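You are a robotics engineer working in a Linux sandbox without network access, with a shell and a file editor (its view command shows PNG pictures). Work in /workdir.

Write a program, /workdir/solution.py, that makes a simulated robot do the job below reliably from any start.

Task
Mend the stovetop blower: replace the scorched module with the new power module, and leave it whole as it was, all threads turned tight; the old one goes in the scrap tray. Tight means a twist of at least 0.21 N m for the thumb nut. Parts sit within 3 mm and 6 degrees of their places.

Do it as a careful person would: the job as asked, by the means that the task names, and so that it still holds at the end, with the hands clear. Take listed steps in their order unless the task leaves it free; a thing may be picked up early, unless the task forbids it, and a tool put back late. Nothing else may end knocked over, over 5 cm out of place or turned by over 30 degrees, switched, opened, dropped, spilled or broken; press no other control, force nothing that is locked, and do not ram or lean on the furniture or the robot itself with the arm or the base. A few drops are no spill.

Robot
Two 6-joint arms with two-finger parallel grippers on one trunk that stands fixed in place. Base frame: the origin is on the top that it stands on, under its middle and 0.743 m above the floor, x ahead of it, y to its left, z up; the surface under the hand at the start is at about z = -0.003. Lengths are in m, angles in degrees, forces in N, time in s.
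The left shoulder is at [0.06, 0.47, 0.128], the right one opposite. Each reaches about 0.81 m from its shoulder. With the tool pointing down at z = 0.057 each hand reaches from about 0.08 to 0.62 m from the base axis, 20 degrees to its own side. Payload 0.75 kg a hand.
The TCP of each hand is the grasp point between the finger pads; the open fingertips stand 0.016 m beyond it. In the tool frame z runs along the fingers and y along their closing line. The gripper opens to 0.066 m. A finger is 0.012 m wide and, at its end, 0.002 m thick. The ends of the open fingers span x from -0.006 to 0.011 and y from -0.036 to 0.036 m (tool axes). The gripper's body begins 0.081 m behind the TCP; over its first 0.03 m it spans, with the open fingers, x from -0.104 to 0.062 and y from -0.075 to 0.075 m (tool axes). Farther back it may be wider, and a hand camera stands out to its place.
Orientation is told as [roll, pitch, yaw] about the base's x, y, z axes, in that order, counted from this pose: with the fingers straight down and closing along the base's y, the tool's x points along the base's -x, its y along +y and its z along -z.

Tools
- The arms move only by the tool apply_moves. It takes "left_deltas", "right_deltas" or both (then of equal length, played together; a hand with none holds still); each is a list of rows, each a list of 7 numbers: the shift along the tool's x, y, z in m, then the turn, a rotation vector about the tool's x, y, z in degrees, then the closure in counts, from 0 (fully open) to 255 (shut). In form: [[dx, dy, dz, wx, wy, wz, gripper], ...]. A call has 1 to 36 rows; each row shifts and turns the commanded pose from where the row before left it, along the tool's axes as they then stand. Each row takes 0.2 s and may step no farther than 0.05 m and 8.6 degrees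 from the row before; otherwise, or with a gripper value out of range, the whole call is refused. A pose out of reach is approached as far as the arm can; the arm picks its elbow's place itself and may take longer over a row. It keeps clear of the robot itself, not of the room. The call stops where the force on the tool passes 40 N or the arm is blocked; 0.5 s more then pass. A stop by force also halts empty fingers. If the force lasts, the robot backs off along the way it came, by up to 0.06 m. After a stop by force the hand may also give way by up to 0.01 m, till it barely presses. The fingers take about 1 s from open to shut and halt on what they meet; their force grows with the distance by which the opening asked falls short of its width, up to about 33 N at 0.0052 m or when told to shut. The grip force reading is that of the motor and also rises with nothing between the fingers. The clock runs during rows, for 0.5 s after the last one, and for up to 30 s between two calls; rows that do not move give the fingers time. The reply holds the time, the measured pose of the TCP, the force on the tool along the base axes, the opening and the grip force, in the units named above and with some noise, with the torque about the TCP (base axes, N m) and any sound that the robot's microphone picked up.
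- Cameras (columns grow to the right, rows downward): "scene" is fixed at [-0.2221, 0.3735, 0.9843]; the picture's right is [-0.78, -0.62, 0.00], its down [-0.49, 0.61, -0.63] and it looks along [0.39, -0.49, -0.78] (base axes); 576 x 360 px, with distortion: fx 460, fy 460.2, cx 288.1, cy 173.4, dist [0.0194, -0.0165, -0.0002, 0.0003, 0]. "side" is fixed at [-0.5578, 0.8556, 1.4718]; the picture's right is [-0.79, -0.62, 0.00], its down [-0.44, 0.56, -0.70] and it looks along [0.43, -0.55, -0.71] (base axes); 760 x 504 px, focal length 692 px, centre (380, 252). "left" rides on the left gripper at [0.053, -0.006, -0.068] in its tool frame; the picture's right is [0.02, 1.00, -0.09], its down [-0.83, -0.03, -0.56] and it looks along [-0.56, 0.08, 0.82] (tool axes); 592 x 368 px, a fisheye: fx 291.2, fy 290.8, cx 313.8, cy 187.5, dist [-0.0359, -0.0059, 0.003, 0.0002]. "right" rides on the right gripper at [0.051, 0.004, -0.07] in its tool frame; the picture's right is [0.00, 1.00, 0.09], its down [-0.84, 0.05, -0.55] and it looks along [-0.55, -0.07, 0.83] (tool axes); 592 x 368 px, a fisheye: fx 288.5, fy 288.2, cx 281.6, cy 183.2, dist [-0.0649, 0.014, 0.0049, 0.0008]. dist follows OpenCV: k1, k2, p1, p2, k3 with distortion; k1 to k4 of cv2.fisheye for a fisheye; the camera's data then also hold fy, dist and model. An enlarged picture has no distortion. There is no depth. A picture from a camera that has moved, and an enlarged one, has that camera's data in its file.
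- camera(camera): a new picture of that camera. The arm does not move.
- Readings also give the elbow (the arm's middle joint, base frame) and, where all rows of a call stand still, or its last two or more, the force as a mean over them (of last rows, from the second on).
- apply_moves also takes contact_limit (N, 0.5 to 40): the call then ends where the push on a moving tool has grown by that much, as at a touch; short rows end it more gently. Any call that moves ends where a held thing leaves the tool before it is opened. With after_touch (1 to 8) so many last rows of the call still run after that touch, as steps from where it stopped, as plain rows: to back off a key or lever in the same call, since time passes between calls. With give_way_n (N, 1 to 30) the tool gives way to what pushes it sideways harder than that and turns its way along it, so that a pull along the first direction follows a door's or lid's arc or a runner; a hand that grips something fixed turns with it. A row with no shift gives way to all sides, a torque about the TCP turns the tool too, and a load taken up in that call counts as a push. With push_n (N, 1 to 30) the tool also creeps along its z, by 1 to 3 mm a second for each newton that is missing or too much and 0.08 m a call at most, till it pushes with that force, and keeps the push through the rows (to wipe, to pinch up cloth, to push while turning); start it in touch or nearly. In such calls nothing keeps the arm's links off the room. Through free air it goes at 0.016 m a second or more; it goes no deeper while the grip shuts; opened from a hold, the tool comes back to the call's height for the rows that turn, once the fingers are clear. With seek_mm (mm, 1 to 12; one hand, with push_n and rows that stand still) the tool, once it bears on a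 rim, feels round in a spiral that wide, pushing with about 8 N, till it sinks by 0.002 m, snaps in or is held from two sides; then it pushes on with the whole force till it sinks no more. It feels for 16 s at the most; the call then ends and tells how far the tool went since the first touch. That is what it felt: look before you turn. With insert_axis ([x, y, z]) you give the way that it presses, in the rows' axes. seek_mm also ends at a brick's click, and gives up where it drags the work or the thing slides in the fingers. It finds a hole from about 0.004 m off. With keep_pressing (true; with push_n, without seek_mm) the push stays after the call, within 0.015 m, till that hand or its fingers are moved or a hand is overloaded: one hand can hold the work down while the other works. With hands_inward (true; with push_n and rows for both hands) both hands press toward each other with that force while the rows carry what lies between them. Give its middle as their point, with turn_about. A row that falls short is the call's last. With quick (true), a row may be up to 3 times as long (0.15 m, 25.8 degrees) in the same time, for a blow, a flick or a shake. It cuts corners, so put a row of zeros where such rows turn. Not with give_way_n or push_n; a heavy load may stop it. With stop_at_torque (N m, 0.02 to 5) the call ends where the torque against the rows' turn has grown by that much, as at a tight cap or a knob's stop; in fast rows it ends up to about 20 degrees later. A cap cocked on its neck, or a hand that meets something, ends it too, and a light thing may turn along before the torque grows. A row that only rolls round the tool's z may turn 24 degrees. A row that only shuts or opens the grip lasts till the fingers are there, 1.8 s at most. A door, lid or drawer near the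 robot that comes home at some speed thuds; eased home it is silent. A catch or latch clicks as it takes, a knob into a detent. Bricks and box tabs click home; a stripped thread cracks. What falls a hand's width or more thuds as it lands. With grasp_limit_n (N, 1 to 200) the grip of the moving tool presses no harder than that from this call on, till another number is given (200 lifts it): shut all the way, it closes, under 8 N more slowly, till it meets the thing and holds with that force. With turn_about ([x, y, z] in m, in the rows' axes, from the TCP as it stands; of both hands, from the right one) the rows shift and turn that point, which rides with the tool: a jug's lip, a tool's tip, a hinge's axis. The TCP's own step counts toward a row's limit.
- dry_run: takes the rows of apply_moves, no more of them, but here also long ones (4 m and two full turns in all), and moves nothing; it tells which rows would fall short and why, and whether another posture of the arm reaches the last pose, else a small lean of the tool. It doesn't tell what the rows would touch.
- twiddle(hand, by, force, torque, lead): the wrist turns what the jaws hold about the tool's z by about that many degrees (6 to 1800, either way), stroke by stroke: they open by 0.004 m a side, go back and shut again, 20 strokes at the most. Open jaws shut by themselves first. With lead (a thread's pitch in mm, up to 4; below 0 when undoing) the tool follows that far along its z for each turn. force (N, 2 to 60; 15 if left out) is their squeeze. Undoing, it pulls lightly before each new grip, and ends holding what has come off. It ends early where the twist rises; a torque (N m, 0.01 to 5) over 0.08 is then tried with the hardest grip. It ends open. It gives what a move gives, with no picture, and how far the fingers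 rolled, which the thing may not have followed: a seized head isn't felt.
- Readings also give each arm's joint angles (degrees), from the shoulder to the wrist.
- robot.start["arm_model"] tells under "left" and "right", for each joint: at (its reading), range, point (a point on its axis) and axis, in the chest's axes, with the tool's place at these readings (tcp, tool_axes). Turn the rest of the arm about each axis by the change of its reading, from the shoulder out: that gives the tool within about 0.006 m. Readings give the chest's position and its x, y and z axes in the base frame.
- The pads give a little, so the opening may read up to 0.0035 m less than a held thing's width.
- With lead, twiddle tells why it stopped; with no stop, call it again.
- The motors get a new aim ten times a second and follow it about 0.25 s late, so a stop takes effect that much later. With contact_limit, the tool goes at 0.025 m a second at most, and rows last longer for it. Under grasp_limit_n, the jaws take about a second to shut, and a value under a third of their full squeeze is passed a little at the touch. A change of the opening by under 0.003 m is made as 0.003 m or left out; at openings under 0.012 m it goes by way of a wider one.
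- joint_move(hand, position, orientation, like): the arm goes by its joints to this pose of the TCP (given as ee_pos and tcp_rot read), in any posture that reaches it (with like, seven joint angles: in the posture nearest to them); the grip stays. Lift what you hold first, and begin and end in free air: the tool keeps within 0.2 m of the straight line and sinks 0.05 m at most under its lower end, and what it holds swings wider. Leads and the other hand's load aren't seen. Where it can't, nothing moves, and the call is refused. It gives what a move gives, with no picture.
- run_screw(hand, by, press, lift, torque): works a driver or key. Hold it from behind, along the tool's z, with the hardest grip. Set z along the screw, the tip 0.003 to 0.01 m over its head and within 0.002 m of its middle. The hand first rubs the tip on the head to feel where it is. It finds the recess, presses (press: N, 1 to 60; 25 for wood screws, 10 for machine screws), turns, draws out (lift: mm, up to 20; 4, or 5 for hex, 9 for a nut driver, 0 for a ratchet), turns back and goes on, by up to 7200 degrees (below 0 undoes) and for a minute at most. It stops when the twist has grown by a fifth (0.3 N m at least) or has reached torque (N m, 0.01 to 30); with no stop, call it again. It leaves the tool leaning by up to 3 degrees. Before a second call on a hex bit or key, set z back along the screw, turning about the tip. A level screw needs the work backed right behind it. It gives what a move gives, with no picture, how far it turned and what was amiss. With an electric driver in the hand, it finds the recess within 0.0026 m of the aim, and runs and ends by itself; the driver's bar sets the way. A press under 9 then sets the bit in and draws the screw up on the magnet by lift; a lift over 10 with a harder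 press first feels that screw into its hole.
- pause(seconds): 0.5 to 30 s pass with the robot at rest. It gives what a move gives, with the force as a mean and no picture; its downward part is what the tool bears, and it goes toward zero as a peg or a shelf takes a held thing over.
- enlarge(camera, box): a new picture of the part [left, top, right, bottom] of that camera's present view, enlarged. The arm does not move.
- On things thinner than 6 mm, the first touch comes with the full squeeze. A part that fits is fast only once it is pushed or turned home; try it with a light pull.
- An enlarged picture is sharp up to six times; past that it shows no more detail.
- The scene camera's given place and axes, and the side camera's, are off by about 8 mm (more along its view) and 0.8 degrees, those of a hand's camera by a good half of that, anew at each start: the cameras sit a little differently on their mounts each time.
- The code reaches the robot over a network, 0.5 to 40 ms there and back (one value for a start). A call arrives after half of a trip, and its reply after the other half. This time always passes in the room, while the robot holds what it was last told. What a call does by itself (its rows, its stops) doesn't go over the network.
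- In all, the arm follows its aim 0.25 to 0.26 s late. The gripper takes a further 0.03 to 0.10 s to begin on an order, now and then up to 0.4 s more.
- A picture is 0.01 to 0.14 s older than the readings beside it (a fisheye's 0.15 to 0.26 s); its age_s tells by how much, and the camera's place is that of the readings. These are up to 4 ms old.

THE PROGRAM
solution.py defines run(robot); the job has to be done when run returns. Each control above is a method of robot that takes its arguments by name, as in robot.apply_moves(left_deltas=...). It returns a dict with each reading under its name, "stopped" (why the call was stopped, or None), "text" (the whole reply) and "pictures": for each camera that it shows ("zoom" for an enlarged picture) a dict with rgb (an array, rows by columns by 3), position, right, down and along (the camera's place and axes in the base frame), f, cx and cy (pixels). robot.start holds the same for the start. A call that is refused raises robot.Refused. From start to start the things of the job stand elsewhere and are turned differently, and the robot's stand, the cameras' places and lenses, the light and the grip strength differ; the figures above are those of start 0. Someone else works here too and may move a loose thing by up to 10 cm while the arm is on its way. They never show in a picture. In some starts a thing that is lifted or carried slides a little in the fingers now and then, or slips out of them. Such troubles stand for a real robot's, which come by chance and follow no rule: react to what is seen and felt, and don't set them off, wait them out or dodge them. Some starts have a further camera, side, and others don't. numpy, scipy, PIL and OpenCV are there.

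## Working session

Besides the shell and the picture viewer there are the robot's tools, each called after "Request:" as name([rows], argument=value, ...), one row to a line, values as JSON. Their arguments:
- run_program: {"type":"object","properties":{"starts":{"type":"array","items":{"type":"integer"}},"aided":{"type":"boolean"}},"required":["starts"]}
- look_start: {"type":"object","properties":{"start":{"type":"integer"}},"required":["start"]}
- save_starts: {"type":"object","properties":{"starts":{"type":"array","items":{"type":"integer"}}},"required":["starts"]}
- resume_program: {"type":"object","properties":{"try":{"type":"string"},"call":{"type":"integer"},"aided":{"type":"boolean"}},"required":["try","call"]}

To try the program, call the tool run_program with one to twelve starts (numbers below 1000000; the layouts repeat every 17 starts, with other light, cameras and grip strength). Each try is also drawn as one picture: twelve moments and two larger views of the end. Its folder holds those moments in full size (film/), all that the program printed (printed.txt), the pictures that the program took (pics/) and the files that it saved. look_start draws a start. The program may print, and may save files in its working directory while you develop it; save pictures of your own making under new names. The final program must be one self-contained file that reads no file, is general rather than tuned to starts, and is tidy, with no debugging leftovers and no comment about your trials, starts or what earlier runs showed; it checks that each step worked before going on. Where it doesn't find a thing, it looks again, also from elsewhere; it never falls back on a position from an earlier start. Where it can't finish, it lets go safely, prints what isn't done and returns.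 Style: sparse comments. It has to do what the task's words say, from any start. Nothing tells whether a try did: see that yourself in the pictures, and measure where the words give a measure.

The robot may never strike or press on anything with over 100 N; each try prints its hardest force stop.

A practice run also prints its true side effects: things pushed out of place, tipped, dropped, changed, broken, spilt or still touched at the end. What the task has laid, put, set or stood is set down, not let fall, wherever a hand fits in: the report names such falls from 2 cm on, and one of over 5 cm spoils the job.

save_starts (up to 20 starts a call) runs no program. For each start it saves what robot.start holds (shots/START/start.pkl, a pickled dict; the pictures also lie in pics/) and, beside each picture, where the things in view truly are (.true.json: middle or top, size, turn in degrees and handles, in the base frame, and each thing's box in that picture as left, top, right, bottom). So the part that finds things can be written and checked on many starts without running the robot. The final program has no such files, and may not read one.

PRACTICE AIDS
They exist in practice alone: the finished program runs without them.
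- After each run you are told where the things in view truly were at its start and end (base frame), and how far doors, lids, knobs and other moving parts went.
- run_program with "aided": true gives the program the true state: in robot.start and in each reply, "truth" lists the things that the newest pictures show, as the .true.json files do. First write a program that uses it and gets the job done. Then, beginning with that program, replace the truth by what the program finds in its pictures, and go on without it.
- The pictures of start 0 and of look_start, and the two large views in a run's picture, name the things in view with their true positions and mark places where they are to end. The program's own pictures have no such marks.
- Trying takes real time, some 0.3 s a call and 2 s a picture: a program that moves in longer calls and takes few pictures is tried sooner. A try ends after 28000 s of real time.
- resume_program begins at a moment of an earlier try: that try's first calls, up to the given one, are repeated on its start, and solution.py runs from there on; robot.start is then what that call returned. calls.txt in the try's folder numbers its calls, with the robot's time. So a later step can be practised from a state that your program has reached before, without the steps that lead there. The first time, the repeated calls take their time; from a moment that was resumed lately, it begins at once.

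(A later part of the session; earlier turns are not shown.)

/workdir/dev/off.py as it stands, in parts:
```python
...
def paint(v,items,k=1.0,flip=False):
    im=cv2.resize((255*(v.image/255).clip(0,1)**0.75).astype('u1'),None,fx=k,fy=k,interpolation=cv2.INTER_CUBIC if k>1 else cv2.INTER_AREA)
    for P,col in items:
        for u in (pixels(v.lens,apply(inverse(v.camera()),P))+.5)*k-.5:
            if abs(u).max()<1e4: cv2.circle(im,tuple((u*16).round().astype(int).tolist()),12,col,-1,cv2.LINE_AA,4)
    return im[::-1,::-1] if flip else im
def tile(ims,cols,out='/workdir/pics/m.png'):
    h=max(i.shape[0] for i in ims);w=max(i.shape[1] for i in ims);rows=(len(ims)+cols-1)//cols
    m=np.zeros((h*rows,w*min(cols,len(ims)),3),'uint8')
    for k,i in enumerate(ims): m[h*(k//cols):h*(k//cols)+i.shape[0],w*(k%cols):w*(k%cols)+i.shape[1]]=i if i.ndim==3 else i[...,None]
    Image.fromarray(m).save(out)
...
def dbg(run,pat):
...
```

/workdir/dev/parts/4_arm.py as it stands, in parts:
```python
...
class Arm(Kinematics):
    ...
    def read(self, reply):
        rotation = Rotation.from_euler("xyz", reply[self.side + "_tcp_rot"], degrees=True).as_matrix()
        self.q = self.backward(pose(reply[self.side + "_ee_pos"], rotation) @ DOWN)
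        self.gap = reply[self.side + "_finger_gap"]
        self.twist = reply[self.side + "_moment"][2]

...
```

```bash
cd /workdir; ./dr '031_*'; grep -h "AGAIN\|GAVE" runs/031_*/log.txt | grep -v inject | cut -d' ' -f2- | cut -c1-70 | sort | uniq -c
```

```text
nut 34 10:299 h-4>t0 z3 d7 | 5:135 h-4>t0 z-2 d8 | 10:160 h-2>t0 z3 d7 | 12:189 h-2>t0 z3 d7 | 1:419 h-2>t0 z-3 d2 | 2:375 h-2>t0 z1 d1 | 5:271 h0>t0 z-2 d304 | 8:288 h2>t109 z126 d205 @-36,-35 | 1:277 h3>t0 z-3 d3 | 4:211 h6>t0 z-2 d6 | 0:243 h33>t0 z2 d5 | 0:309 h39>FLOOR | 5:162 h39>t0 z-2 d9 | 10:325 h40>t0 z3 d5 | 12:266 h40>t25 z132 d125 @24,-12 | 8:194 h86>t0 z-4 d7 | 10:351 h90>t180 z3 d34 | 1:471 h117(41,-76)>t180 z-3 d45 | 10:190 h163(-45,-1)>t0 z142 d7 @-51,-5 | 0:218 h166>t0 z2 d5 | 10:227 h170(-48,1)>t180 z3 d30 @-75,-13 | 4:239 h179(52,0)>t0 z154 d6 @52,-6 | 0:162 h181(-51,0)>t0 z155 d7 @-48,7 | 1:305 h184(-54,0)>t0 z158 d6 @-48,0 | 2:403 h186(54,1)>t0 z164 d3 @57,1 | 4:289 h186(52,0)>t0 z154 d6 @52,-6 | 8:223 h186(-46,-2)>t110 z126 d34 @-37,-35 | 2:308 h188(55,0)>t0 z164 d2 @56,2 | 1:343 h221(-54,0)>t0 z158 d6 @-48,0 | 1:186 h225(-54,1)>t0 z158 d5 @-49,0 | 2:209 h232(-52,1)>t0 z1 d34 @-86,-6 | 12:215 h238(-17,-7)>FLOOR | 4:153 h281(-44,3)>t90 z-8 d75 | 1:444 h288(46,-35)>t0 z-3 d44 @45,-79
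bracket 8 0:327 h202>FLOOR | 4:310 h218(-1,0)>t90 z139 d20 @0,-20 | 5:298 h222(19,-13)>t90 z138 d13 @7,-18 | 12:287 h223(-30,33)>t0 z3 d59 | 8:312 h223>t48 z-4 d79 | 1:492 h226(8,-44)>FLOOR | 10:373 h232(-21,54)>t0 z3 d44 | 2:429 h243>FLOOR
sink 12 0:349 h0>FLOOR | 8:364 h40>t0 z-4 d10 | 8:417 h139>t90 z-4 d118 | 12:364 h162>t0 z3 d18 | 12:395 h164(0,1)>t0 z95 d4 @-2,5 | 12:340 h167(1,0)>t0 z95 d6 @-2,6 | 8:394 h170(0,1)>t0 z94 d9 @-4,-8 | 8:342 h173(-1,1)>t0 z94 d9 @-4,-8 | 10:395 h174>t110 z-8 d100 | 12:311 h177(30,26)>t0 z3 d134 | 1:512 h221>FLOOR | 2:448 h222>FLOOR
plate 6 1:536 h36>FLOOR | 10:418 h130>t0 z3 d14 | 0:366 h131(0,0)>FLOOR | 10:445 h162(21,58)>t90 z3 d85 | 2:464 h192(-1,0)>FLOOR | 8:440 h206>t90 z-744 d621
module 15 10:472 h-1>t0 z3 d7 | 2:505 h36>FLOOR | 12:437 h38>t0 z3 d11 | 8:544 h38>t0 z-4 d9 | 8:518 h40>t0 z-4 d9 | 8:468 h109>t0 z-4 d12 | 0:411 h158(1,53)>FLOOR | 0:388 h161(0,1)>FLOOR | 10:500 h163(1,-1)>FLOOR | 12:465 h165(0,0)>t0 z130 d22 @-2,22 | 8:572 h169(1,1)>t85 z74 d28 @15,-24 | 4:436 h180(-1,0)>t9 z176 d6 @-1,-6 | 8:494 h182>t0 z-4 d10 | 1:554 h187>FLOOR | 4:404 h189>t0 z-2 d28
      1 AGAIN stopped in row 10 (right hand): the force on the tool passed its
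      1 AGAIN stopped in row 22 (left hand): the held thing left the tool; the
      1 AGAIN stopped in row 6 (right hand): the force on the tool passed its 
      1 AGAIN stopped in row 7 (right hand): the force on the tool passed its 
      1 AGAIN stopped in row 8 (right hand): the held thing left the tool; the
      1 AGAIN stopped in row 9 (left hand): the held thing left the tool; the 
      1 AGAIN the blower can't be found
      1 AGAIN the fingers missed the copper plate
      1 AGAIN the fingers missed the scorched module
      1 AGAIN the hand can't get at the copper plate
      1 AGAIN the hand can't get at the motor bracket
      2 AGAIN the hand can't get at the power module
      4 AGAIN the hand doesn't fit where it has to go
      1 AGAIN there is no room to put the power module down
      2 GAVE UP the hand doesn't fit where it has to go
```

```bash
cd /workdir/dev && cat > t6.py <<'P'
exec(open('off.py').read())
ims=[]
for n,J,(V,name,t) in dbg('031_*','*_fall'):
    if (t['tilt']>5 or 'bracket' in name or n[:7] in('0:0218_','12:0465','10:0190')) and len(V)>1:
        im=paint(V[1],[],.4);cv2.putText(im,'%s t%d'%(n[:-5],t['tilt']),(3,15),0,.5,(255,255,0),1);ims.append(im)
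tile(ims,6);print(len(ims))
P
python3 t6.py
```

```text
18
```

View /workdir/pics/m.png

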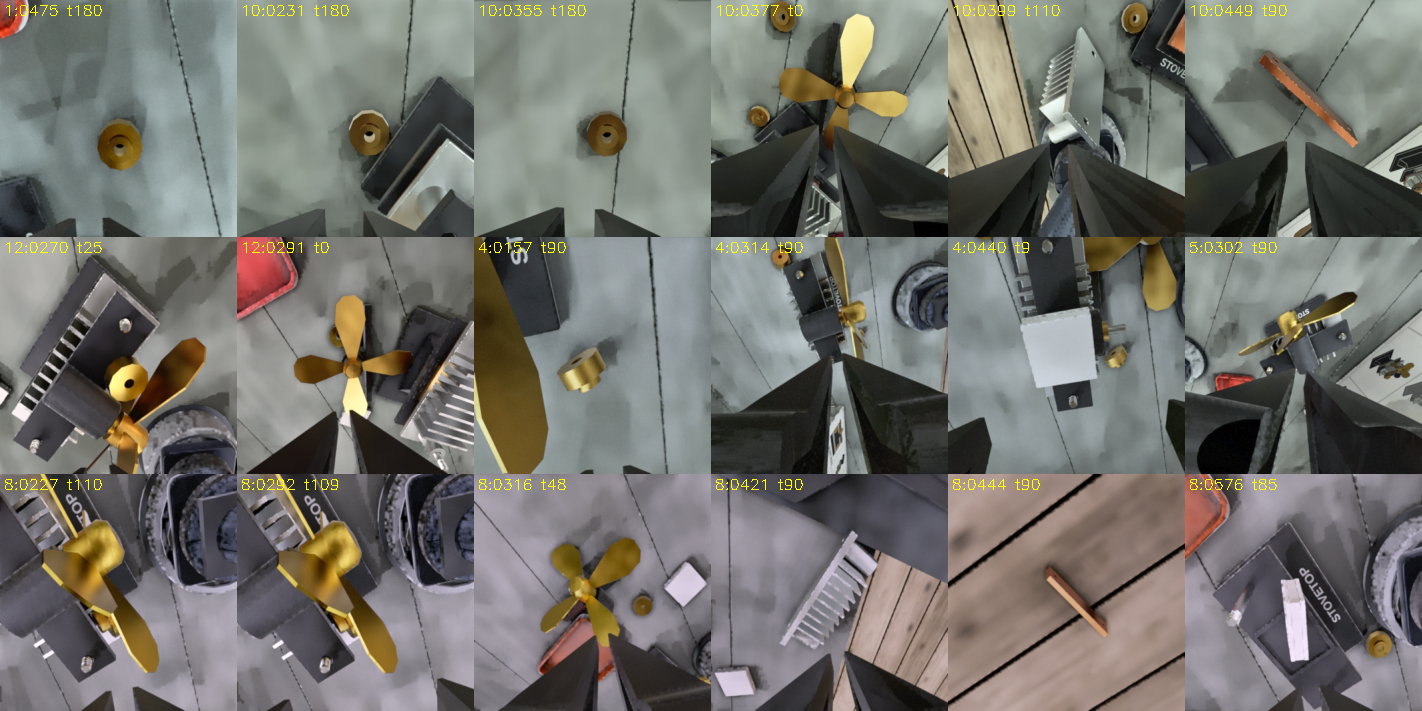

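```bash
cd /workdir && wc -l dev/parts/*.py
```

```text
  160 dev/parts/1_geometry.py
   64 dev/parts/2_models.py
  182 dev/parts/3_vision.py
  231 dev/parts/4_arm.py
  161 dev/parts/5_bench.py
  101 dev/parts/6_survey.py
  149 dev/parts/7_look.py
  300 dev/parts/8_work.py
  188 dev/parts/9_nuts.py
  100 dev/parts/z_job.py
 1636 total
```

```bash
cd /workdir && cat dev/parts/2_models.py dev/parts/5_bench.py
```

```text
# ---------------------------------------------------------------- the parts, in mm at scale 1

STUD_X, STUD_TOP = 50, 156.5
SEAT = {"foot": 0, "module": 78, "copper": 90, "sink": 98, "bracket": 136, "nut": 144}
SHAFT = shift(z=24.5) @ turn(x=90)
BLADE = ((9, 4), (25, 11), (48, 16), (65, 12), (71.5, 4))


def seat(kind, scale, x=0):
    return shift(x * scale * MM, 0, SEAT[kind] * scale * MM)


def bores(z):
    return [(x, 0, z, 3.2) for x in (-STUD_X, STUD_X)]


def propeller(angle):
    blade = np.array([(r, side * w, t) for r, w in BLADE for side in (-1, 1) for t in (-1, 1)])
    blades = [apply(shift(z=37) @ turn(z=angle + 90 * k) @ turn(x=20), blade) for k in range(4)]
    return [apply(SHAFT, solid) for solid in blades + [drum(0, 0, 11, (30, 53.5), 16)]]


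def model(kind, scale, angle=0.0):
    studs = (-STUD_X, STUD_X)
    if kind == "foot":
        rims = [block((-24, 24), (s * 21, s * 24), (78, 80.5)) for s in (-1, 1)]
        solids = [block((-62, 62), (-42, 42), (0, 7.5)), block((-62, 62), (-26, 26), (70, 78))]
        solids += rims + [apply(turn(z=90), rim) for rim in rims]
        solids += [np.vstack([drum(x, 0, 2.5, (78, STUD_TOP - 0.6), 16), drum(x, 0, 1.9, [STUD_TOP], 16)]) for x in studs]
        return Shape.build(solids, (), scale)
    if kind == "module":
        return Shape.build([block((-20, 20), (-20, 20), (0, 12))], (), scale, 1.5)
    if kind == "copper":
        return Shape.build([block((-60, 60), (-20, 20), (0, 8))], bores(8), scale)
    if kind == "sink":
        fins = [block((x - 1.1, x + 1.1), (-25, 25), (5, 38)) for x in np.linspace(-36, 36, 9)]
        tubes = [drum(x, 0, 8, (5, 38)) for x in studs]
        return Shape.build([block((-62, 62), (-25, 25), (0, 5))] + fins + tubes, bores(38), scale, 4)
    if kind == "bracket":
        solids = [block((-60, 60), (-15, 15), (0, 7)), apply(SHAFT, drum(0, 0, 14.2, (-16, 26)))]
        return Shape.build(solids + propeller(angle), bores(7), scale)
    if kind == "nut":
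        return Shape.build([drum(0, 0, 12.8, (5, 15), 36), drum(0, 0, 7, (0, 5))], [(0, 0, 15, 3)], scale)
    walls = [block((-62, 62), (s * 44.5, s * 47.5), (4, 24)) for s in (-1, 1)]
    walls += [block((s * 59, s * 62), (-47.5, 47.5), (4, 24)) for s in (-1, 1)]
    return Shape.build(walls + [block((-62, 62), (-47.5, 47.5), (0, 4))], spacing=5)


FINGER = Shape.build([np.vstack([block((-2.6, 7.8), (0, 1.5), [16.8]), block((-20, 21), (6, 26), [-36]),
                                 block((-27, 27), (8.5, 28), (-55, -72))])], spacing=4)
PALM = Shape.build([block((-20, 20), (-30, 30), (-58, -78)), block((-22, 22), (-75, 75), (-78, -102)),
                    block((40, 64), (-17, 17), (-68, -125)), block((-108, 40), (-23, 23), (-90, -140)),
                    block((-35, 35), (-35, 35), (-100, -230))], spacing=8)
PAD = shift(2.6 * MM, 0, 16.8 * MM)
SLEEVE = Shape.build([drum(0, 0, 42, (-30, 330), 8)], spacing=15)
POLE = Shape.build([np.vstack([drum(0, 0, 58, (-10, 25), 12), drum(0, 0, 36, [125], 12)]),
                    np.vstack([drum(0, 0, 24, (0, 110), 8), drum(-200, 0, 24, (0, 600), 8)])], spacing=10)
BASES = [Shape.build([block((-90, 190), (y - 110, y + 110), (-10, 25)), drum(60, y, 90, (25, 180), 12)], spacing=15)
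         for y in (-470, 470)]


def fingers(gap):
    return Shape.union([FINGER.at(np.diag([1, side, 1, 1.0]) @ shift(y=gap / 2)) for side in (-1, 1)])

# ---------------------------------------------------------------- the bench and the ways across it

AMPLE, REACH = 0.015, 0.53
JOINT_PACE = np.array([4, 3, 4, 6, 6, 12])
JOINT_LEVER = np.array([0.5, 0.5, 0.45, 0.25, 0.25, 0.12]) * DEG


class Thing:
    """A part, with its pose kept in the frame of the foot or the hand that carries it."""

    def __init__(self, name, kind, scale, colour=None, x=0):
        self.name, self.kind, self.colour = name, kind, colour
        self.shape = model(kind, scale)
        self.seat = seat(kind, scale, x) if kind in SEAT else None
        self.carrier = self.local = self.berth = None
        self.twist = 0

    def here(self):
        return self.carrier.here() @ self.local if self.carrier else self.local

    def place(self, T, carrier=None):
        self.carrier, self.local = carrier, inverse(carrier.here()) @ T if carrier else T

    def body(self):
        return self.shape.at(self.here())


class Bench:
    """All that is known of the work place."""

    def __init__(self, robot):
        self.arms = [Worker(robot, side, self) for side in ("left", "right")]
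        self.arms[0].partner, self.arms[1].partner = self.arms[::-1]
        self.things, self.fixtures = [], [POLE, *BASES]
        self.main = self.foot = self.tray = None
        self.table, self.scale = -0.005, 1.0

    def arm_for(self, T):
        """The main arm if T is within its reach, else the nearer one."""
        return min(self.arms, key=lambda arm: 0 if arm is self.main and arm.span(T) < REACH else arm.span(T))

    def lookout(self, T):
        arm = self.arm_for(T)
        return arm.partner if arm.blinkered() else arm

    def add(self, *details, carrier=None, **more):
        thing = Thing(*details, self.scale, **more)
        if carrier:
            thing.carrier, thing.local = carrier, thing.seat
        self.things.append(thing)
        return thing

    def named(self, name):
        return next(thing for thing in self.things if thing.name == name)

    def carried_by(self, carrier):
        return [thing for thing in self.things if thing.carrier is carrier]

    def bodies(self, skip=()):
        return self.fixtures + [thing.body() for thing in self.things if thing not in skip and thing.local is not None]


class Worker(Arm):
    """An arm that keeps clear of what stands on the bench."""

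    def __init__(self, robot, side, bench):
        super().__init__(robot, side)
        self.bench, self.partner, self.away = bench, None, False
        self.home = shift(0.25, 0.4 * self.sign, 0.36) @ DOWN

    def blinkered(self):
        """Whether a big part in the hand takes up much of the camera's view."""
        return any(thing.shape.radius > 0.04 for thing in self.bench.carried_by(self))

    def limbs(self, q):
        return [PALM.at(self.tool(q)), SLEEVE.at(self.footing(self.errors) @ self.elbow(q + self.errors[5:11]))]

    def obstacles(self, skip=()):
        waiting = self.partner.limbs(self.partner.joints(self.partner.home))
        return self.bench.bodies([*skip, *self.bench.carried_by(self)]) + waiting

    def room(self, T, gap, obstacles, limit=AMPLE):
        """The hand's clearance at a working pose and above it; the fingers may come closer than the rest."""
        if not self.reaches(T):
            return -1
        limit = fingers(gap).at(raised(T, 4 * MM)).clearance(obstacles, limit - 4 * MM) + 4 * MM
        for limb in self.limbs(self.joints(T)):
            limit = limb.clearance(obstacles, min(limit, limb.low[2] - self.bench.table))
        hand = Shape.union([fingers(gap), PALM])
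        for height in np.arange(0.03, 0.2, 0.03) if T[2, 3] < 0.06 else ():
            limit = hand.at(raised(T, height)).clearance(obstacles, limit) if limit > 0 else limit
        return limit

    def via(self, T, height=0, inward=0):
        """T lifted to that height, set more upright, and drawn toward home till the arm reaches it."""
        rise = max(0, height - T[2, 3])
        T = nudge(T, np.r_[0, 0, rise, np.cross(T[:3, 2], [0, 0, -1]) / DEG * min(1, rise / 0.25)])
        home = unit((self.home[:3, 3] - T[:3, 3]) * [1, 1, 0])
        return next(filter(self.reaches, (pose(home * (inward + 0.01 * k)) @ T for k in range(20))), T)

    def route(self, goal):
        """A clear way to goal in three legs of joint angles: up, across and down."""
        def clearance(q):
            shapes = [moving.at(self.tool(q)), *self.limbs(q)]
            return min(shape.clearance(obstacles, min(0.05, shape.low[2] - self.bench.table)) for shape in shapes)

        def clear(a, b, margin):
            span, gone = length((b - a) * JOINT_LEVER), 0
            while gone < span:
                q = a + (b - a) * gone / span
                free = clearance(q)
                if free < min(margin, *(np.minimum(slack, 0.6 * slack) + 0.08 * length((q - ends) * JOINT_LEVER))):
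                    return False
                gone += max(0.7 * free, 0.006)
            return True

        moving = Shape.union([fingers(self.gap)] + [thing.shape.at(thing.local) for thing in self.bench.carried_by(self)])
        obstacles = self.obstacles()
        choices = np.array([(12, 12, 12), (2, 12, 2), (2, 2, 2), (-3, 12, -3), (-3, 2, -3)]) * MM + 2 * self.doubt
        start, ends = self.tool(self.q.clip(JOINT_LOW - 1, JOINT_HIGH + 1)), np.array([self.q, self.joints(goal)])
        slack = np.array([clearance(q) - MM for q in ends])
        if not self.reaches(goal) or slack[1] < 0:
            raise Trouble("the hand doesn't fit where it has to go")
        for margins, inward, height in itertools.product(choices, (0, 0.06, 0.15), (0, 0.14, 0.2, 0.25, 0.3, 0.34, 0.39)):
            up, over = self.via(start, height, inward), self.via(goal, height, inward)
            legs = [self.line(start, up, 0.06), [self.joints(up), self.joints(over)], self.line(over, goal, 0.06)]
            smooth = all(abs(np.diff(legs[k], axis=0)).max() < 40 and within_limits(legs[k], 3.8) for k in (0, 2))
            if smooth and all(clear(a, b, margins[k]) for k in (1, 0, 2) for a, b in zip(legs[k], legs[k][1:])):
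                return legs
        raise Trouble("there is no clear way for the arm")

    def spread(self, gap):
        """Sets the jaws, after rising clear if there is no room for that."""
        if gap > self.gap and fingers(gap).at(self.here()).clearance(self.obstacles(), AMPLE) < 8 * MM:
            self.travel(self.via(self.here(), 0.3))
        self.jaws(gap)

    def go_home(self):
        if self.away:
            self.travel(self.home)
            self.away = False

    def travel(self, goal):
        self.partner.go_home()
        self.away, path = True, [self.q]
        for leg in self.route(goal):
            rows = (abs(np.diff(leg, axis=0)) / JOINT_PACE).max() * (len(leg) - 1)
            if rows > 0.03:
                shares = (1 - np.cos(np.linspace(0, np.pi, int(rows) + 4)[1:])) / 2
                path += list(np.transpose([np.interp(shares, np.linspace(0, 1, len(leg)), j) for j in np.transpose(leg)]))
        self.follow(path)

    def overlook(self, target, height, spin=0, outward=0, sideways=0):
        """Takes the camera to where it sees target; tells whether there is such a place."""
        obstacles, margin = self.obstacles(), 0.015 + 3 * self.doubt
        for higher in (0, 0.03, 0.06, 0.1, 0.15, 0.2):
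            T = self.viewpoint(target, height + higher, spin, outward, sideways)
            if T is not None and self.room(T, OPEN, obstacles, 2 * margin) > margin:
                self.travel(T)
                return True
        return False
```

```bash
cd /workdir && cat dev/parts/7_look.py dev/parts/z_job.py
```

```text
# ---------------------------------------------------------------- keeping track of things

SYMMETRY = {"nut": 20, "module": 90, "copper": 180, "sink": 180, "tray": 180, "bracket": 360, "foot": 360}
SURE = {"nut": 0.5, "module": 0.56, "copper": 0.54, "sink": 0.54, "tray": 0.35, "bracket": 0.42, "foot": 0.4}


def assembly(bench, thing):
    """The shape of a thing with all that is mounted on it, and the shapes that may hide it."""
    parts = bench.carried_by(thing)
    return Shape.union([thing.shape] + [part.shape.at(part.local) for part in parts]), bench.bodies([thing, *parts])


def locate(bench, view, thing, T, radius):
    """Fits a thing to the view within radius of T; gives the score and the pose."""
    def merit(fit):
        return fit[0] - 0.004 * length(offset(T, fit[1])[3:5])

    shape, covers = assembly(bench, thing)
    spread, steps = np.array([0.004, 0.004, 0.004, 3, 3, 3]), [[0] * 5 + [yaw] for yaw in (0, -5, 5, -10, 10)]
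    if thing.carrier:
        _, across, along = view.tool()[:3, :3].T
        shares = np.arange(-0.7 * radius, 0.71 * radius, 0.0021)
        steps = [np.r_[slide * along, 1.4 * tilt / MM * across] for slide in shares for tilt in shares]
    elif view.arm.blinkered():
        spread = np.array([0.003, 0.003, 0.00005, 0.01, 0.01, 3])
    elif thing.kind != "bracket":
        spread = np.array([0.005, 0.005, view.arm.doubt, 0.2, 0.2, 6])
    near = refine(view, shape, T, spread, covers)
    if near[0] > SURE[thing.kind] + 0.16:
        return near
    found = view.match(shape, [nudge(T, step) for step in steps], radius, covers, keep=6, axes=T[:3, :3])
    fits = [refine(view, shape, G, 2 * spread, covers, (20, 14, 9, 6, 4, 3)[first:])
            for _, G in [near, *found] for first in (0, 2)]
    far = refine(view, shape, max(fits, key=merit)[1], spread, covers)
    return far if merit(far) > merit(near) + 0.01 else near


def look(arm, thing, radius=0.02):
    """Measures a thing, or the blower that it is mounted on; gives the view, or None if it isn't there."""
    bench = arm.bench
    whole = bench.foot if thing.carrier is bench.foot else thing
    view = arm.zoom(thing.body().centre, whole.shape.radius + radius)
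    T = whole.here()
    if whole is bench.foot and not arm.blinkered():
        T = shift(*T[:2, 3], bench.table) @ turn(z=heading(T[:2, 0]))
    score, T = locate(bench, view, whole, T, radius)
    note("look", whole.name, score, offset(whole.here(), T) * [1e3, 1e3, 1e3, 1, 1, 1], show=(view, *assembly(bench, whole), T))
    if score < SURE[whole.kind]:
        return None
    whole.place(T, whole.carrier)
    return view


def misfit(bench, view, thing):
    """Measures how a mounted part sits; gives its offset from the seat in the blower's axes."""
    covers, foot, T = bench.bodies([thing]), bench.foot.here(), thing.here()
    if thing.kind == "nut":
        foot = raised(foot, bench.table - foot[2, 3])
        for _ in range(2):
            score, T = refine(view, thing.shape, T, [0.004, 0.004, 0.006, 0.3, 0.3, 0.01], covers, (20, 14, 9, 6, 4, 3, 3))
    else:
        score, T = best_of([refine(view, thing.shape, raised(T, height), [0.002] * 3 + [2] * 3, covers)
                            for height in (-2 * MM, 0, 2 * MM)])
    note("misfit", thing.name, score, offset(thing.seat, inverse(foot) @ T) * [1e3, 1e3, 1e3, 1, 1, 1], show=(view, thing.shape, covers, T))
    if score < SURE[thing.kind] * 0.8:
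        raise Trouble(f"the {thing.name} isn't seen in its seat")
    return offset(thing.seat, inverse(foot) @ T)


def lying(bench, thing):
    """The pose in which a thing rests on the table; the bracket leans back on a blade."""
    T = turn(x=-43 if thing.kind == "bracket" else 0)
    return raised(T, bench.table - apply(T, thing.shape.corners)[:, 2].min())


def candidates(bench, views, thing):
    """Poses at which the thing may lie under these views, the likeliest first."""
    shape, rest, found = assembly(bench, thing)[0], lying(bench, thing), []
    yaws = (0,) if thing.kind == "nut" else range(0, SYMMETRY[thing.kind], 10)
    tiles, radius = ((-0.12, 0, 0.12), 0.065) if shape.high[2] > 0.05 else ((0,), 0.2)
    for view, x, y in itertools.product(views, tiles, tiles):
        eye, sight = view.camera()[:3, 3], view.tool()[:3, :3] @ SIGHT
        centre = (eye + sight * (bench.table - eye[2]) / sight[2])[:2] + [x, y]
        found += view.match(shape, [shift(*centre) @ turn(z=yaw) @ rest for yaw in yaws], radius, colour=thing.colour)
    twins = [other.here() for other in bench.things if other.kind == thing.kind and other is not thing]
    return [T for _, T in sorted(found, key=lambda result: -result[0])
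            if -0.07 < T[0, 3] < 0.58 and abs(T[1, 3]) < 0.6 and all(length((T - twin)[:2, 3]) > 0.02 for twin in twins)]


def confirm(bench, thing, T):
    """Takes a close look at a place where the thing may be."""
    arm, body = bench.lookout(T), assembly(bench, thing)[0].at(T)
    if not arm.overlook(body.centre, np.clip(body.high[2] + 0.13, 0.2, 0.33)):
        return False
    view = arm.zoom(body.centre, body.radius + 0.04)
    score, T = locate(bench, view, thing, T, 0.04)
    note("confirm", thing.name, score, T[:3, 3] * 1e3, show=(view, *assembly(bench, thing), T))
    if score >= SURE[thing.kind]:
        thing.place(T)
    return score >= SURE[thing.kind]


def scan(bench):
    """Pictures of the whole table from both hands."""
    views = []
    for arm in bench.arms:
        for x, y, yaw, lean in ((0.13, 0.29, 0, 10), (0.08, 0.14, 0, 10), (0.22, 0.14, 0, 10), (0.3, 0.14, 180, 20),
                                (0.3, 0.33, 180, 20)):
            arm.travel(arm.via(shift(x, y * arm.sign, 0.36) @ turn(z=yaw) @ turn(y=lean) @ DOWN))
            views.append(arm.glance())
        arm.go_home()
    return views


def find_blower(bench, views):
    """Looks down on each likely nut till the whole blower shows."""
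    nuts = sorted((nut for view in views for nut in spot_nuts(view)), key=lambda nut: -nut[0])
    for spin, (_, top) in zip((0, 60, -60, 120, -120, 0, 60, -60), nuts):
        arm = bench.arm_for(pose(top))
        score, T = spot_blower(arm.glance()) if arm.overlook(top, 0.36, spin) else (0, None)
        note("blower", score, top * 1e3)
        arm.go_home()
        if score > 0.22:
            return T
    raise Trouble("the blower can't be found")


def search(bench, thing, views=None):
    """Finds a thing in these views or round its last place, or else anywhere on the table."""
    if views is None:
        arm = bench.lookout(thing.here())
        views = [arm.glance()] if arm.overlook(thing.here()[:3, 3], 0.36) else []
    for again in (False, True):
        if any(confirm(bench, thing, T) for T in candidates(bench, scan(bench) if again else views, thing)[:3 + 3 * again]):
            return
    raise Trouble(f"the {thing.name} can't be found")


def tune(arm, known):
    """Calibrates an arm on views of the whole blower from all round."""
    bench, views = arm.bench, []
    T = bench.foot.here()
    crown = apply(T, [0, 0, 0.14])
    for spin, outward, sideways in ((0, 0, 0), (50, 25, 15), (100, 5, -15), (150, 20, 0), (60, 30, -20), (0, 35, 0),
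                                    (-60, 10, -20), (-100, 25, 20), (-150, 10, 0), (-30, 5, 20)):
        if arm.overlook(crown, 0.285 + outward * MM, spin, outward, sideways):
            views.append(arm.zoom(crown, 0.1))
    arm.go_home()
    return calibrate(arm, views, T, bench.scale, known)
# ---------------------------------------------------------------- the job

def take_off(bench, thing):
    if thing.carrier is None:
        return
    if thing.kind == "nut" and thing.carrier is bench.foot:
        undo(bench, thing)
    arm = thing.carrier if thing.carrier in bench.arms else bench.arm_for(thing.here())
    sink = bench.named("heat sink")
    pile = [sink.here() @ shift(z=sink.shape.high[2]) @ turn(z=yaw) for yaw in (0, 180)]
    set_down(arm, thing, pile if thing.kind == "copper" and can_carry(arm, thing, pile) else parking([arm], thing))


def scrap(bench, thing):
    tray = bench.tray
    if thing.carrier not in bench.arms and not confirm(bench, tray, tray.here()):
        search(bench, tray)
    places = [raised(tray.here(), 4 * MM) @ turn(z=yaw) for yaw in range(0, 360, 90)]
    set_down(porter(bench, thing, places), thing, places)


def put_on(bench, thing):
    mount(porter(bench, thing, seats(bench, thing)), thing)


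def finish(bench, foot):
    for arm in bench.arms:
        arm.go_home()


def recover(bench):
    """Gets the hands into free air after a mishap, and finds what they have lost."""
    for arm in bench.arms:
        lost = [thing for thing in bench.carried_by(arm) if not holds(arm, thing)]
        for thing in lost:
            thing.place(shift(*thing.here()[:2, 3]) @ lying(bench, thing))
        held = bench.carried_by(arm)
        if arm.closure == 255 and not held:
            arm.load = 0
            arm.jaws(min(arm.gap + 0.007, OPEN))
        if arm.away and arm.here()[2, 3] < 0.2:
            arm.move(raised(arm.here(), max(0.01, lift(bench, (held or [arm])[0].here()))), 0.006, free=False)
        for thing in lost:
            search(bench, thing)


class Job:
    def __init__(self, robot):
        self.bench = Bench(robot)
        self.mishaps = (Trouble, robot.Refused)
        self.steps = [(self.survey, None)]

    def survey(self, bench, _):
        for arm in bench.arms:
            arm.jump(arm.joints(arm.home))
        views = scan(bench)
        T = find_blower(bench, views)
        bench.foot = bench.add("blower", "foot")
        bench.foot.place(T)
        bench.add("bracket", "bracket", carrier=bench.foot)
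        bench.fixtures.append(spot_leaflet(views, bench.table, bench.bodies()))
        note("leaflet", bench.fixtures[-1].corners[:, :2].mean(0) * 1e3)
        bench.main = bench.arm_for(shift(y=-0.02) @ T)
        T, bench.scale = tune(bench.main, False)
        note("tuned", T[:3, 3] * 1e3, heading(T[:2, 0]), bench.scale * 100)
        bench.things, bench.table = [], T[2, 3]
        bench.foot = foot = bench.add("blower", "foot")
        foot.place(T)
        old = bench.add("scorched module", "module", carrier=foot, colour="dark")
        stack = [bench.add(name, kind, carrier=foot)
                 for name, kind in (("copper plate", "copper"), ("heat sink", "sink"), ("motor bracket", "bracket"))]
        new = bench.add("power module", "module", colour="white")
        bench.tray = bench.add("scrap tray", "tray", colour="red")
        with contextlib.suppress(Trouble):
            tune(bench.main.partner, True)
        for thing in (new, bench.tray):
            search(bench, thing, views)
        allot(bench.main, stack[:0:-1])
        nuts = [bench.add(name, "nut", carrier=foot, colour="brass", x=x)
                for name, x in (("first nut", -STUD_X), ("second nut", STUD_X))]
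        self.steps += [(take_off, part) for part in nuts + stack[::-1]] + [(scrap, old)]
        self.steps += [(put_on, part) for part in (new, *stack)]
        self.steps += [(action, nut) for nut in nuts[::-1] for action in (put_on, run_down)]
        self.steps += [(tighten, nuts), (finish, foot)]

    def perform(self, action, thing):
        for _ in range(3):
            try:
                return action(self.bench, thing)
            except self.mishaps as mishap:
                print(f"Trying again: {mishap}")
                note("AGAIN", mishap)
                recover(self.bench)
        action(self.bench, thing)


def run(robot):
    job = Job(robot)
    while job.steps:
        job.perform(*job.steps.pop(0))
```

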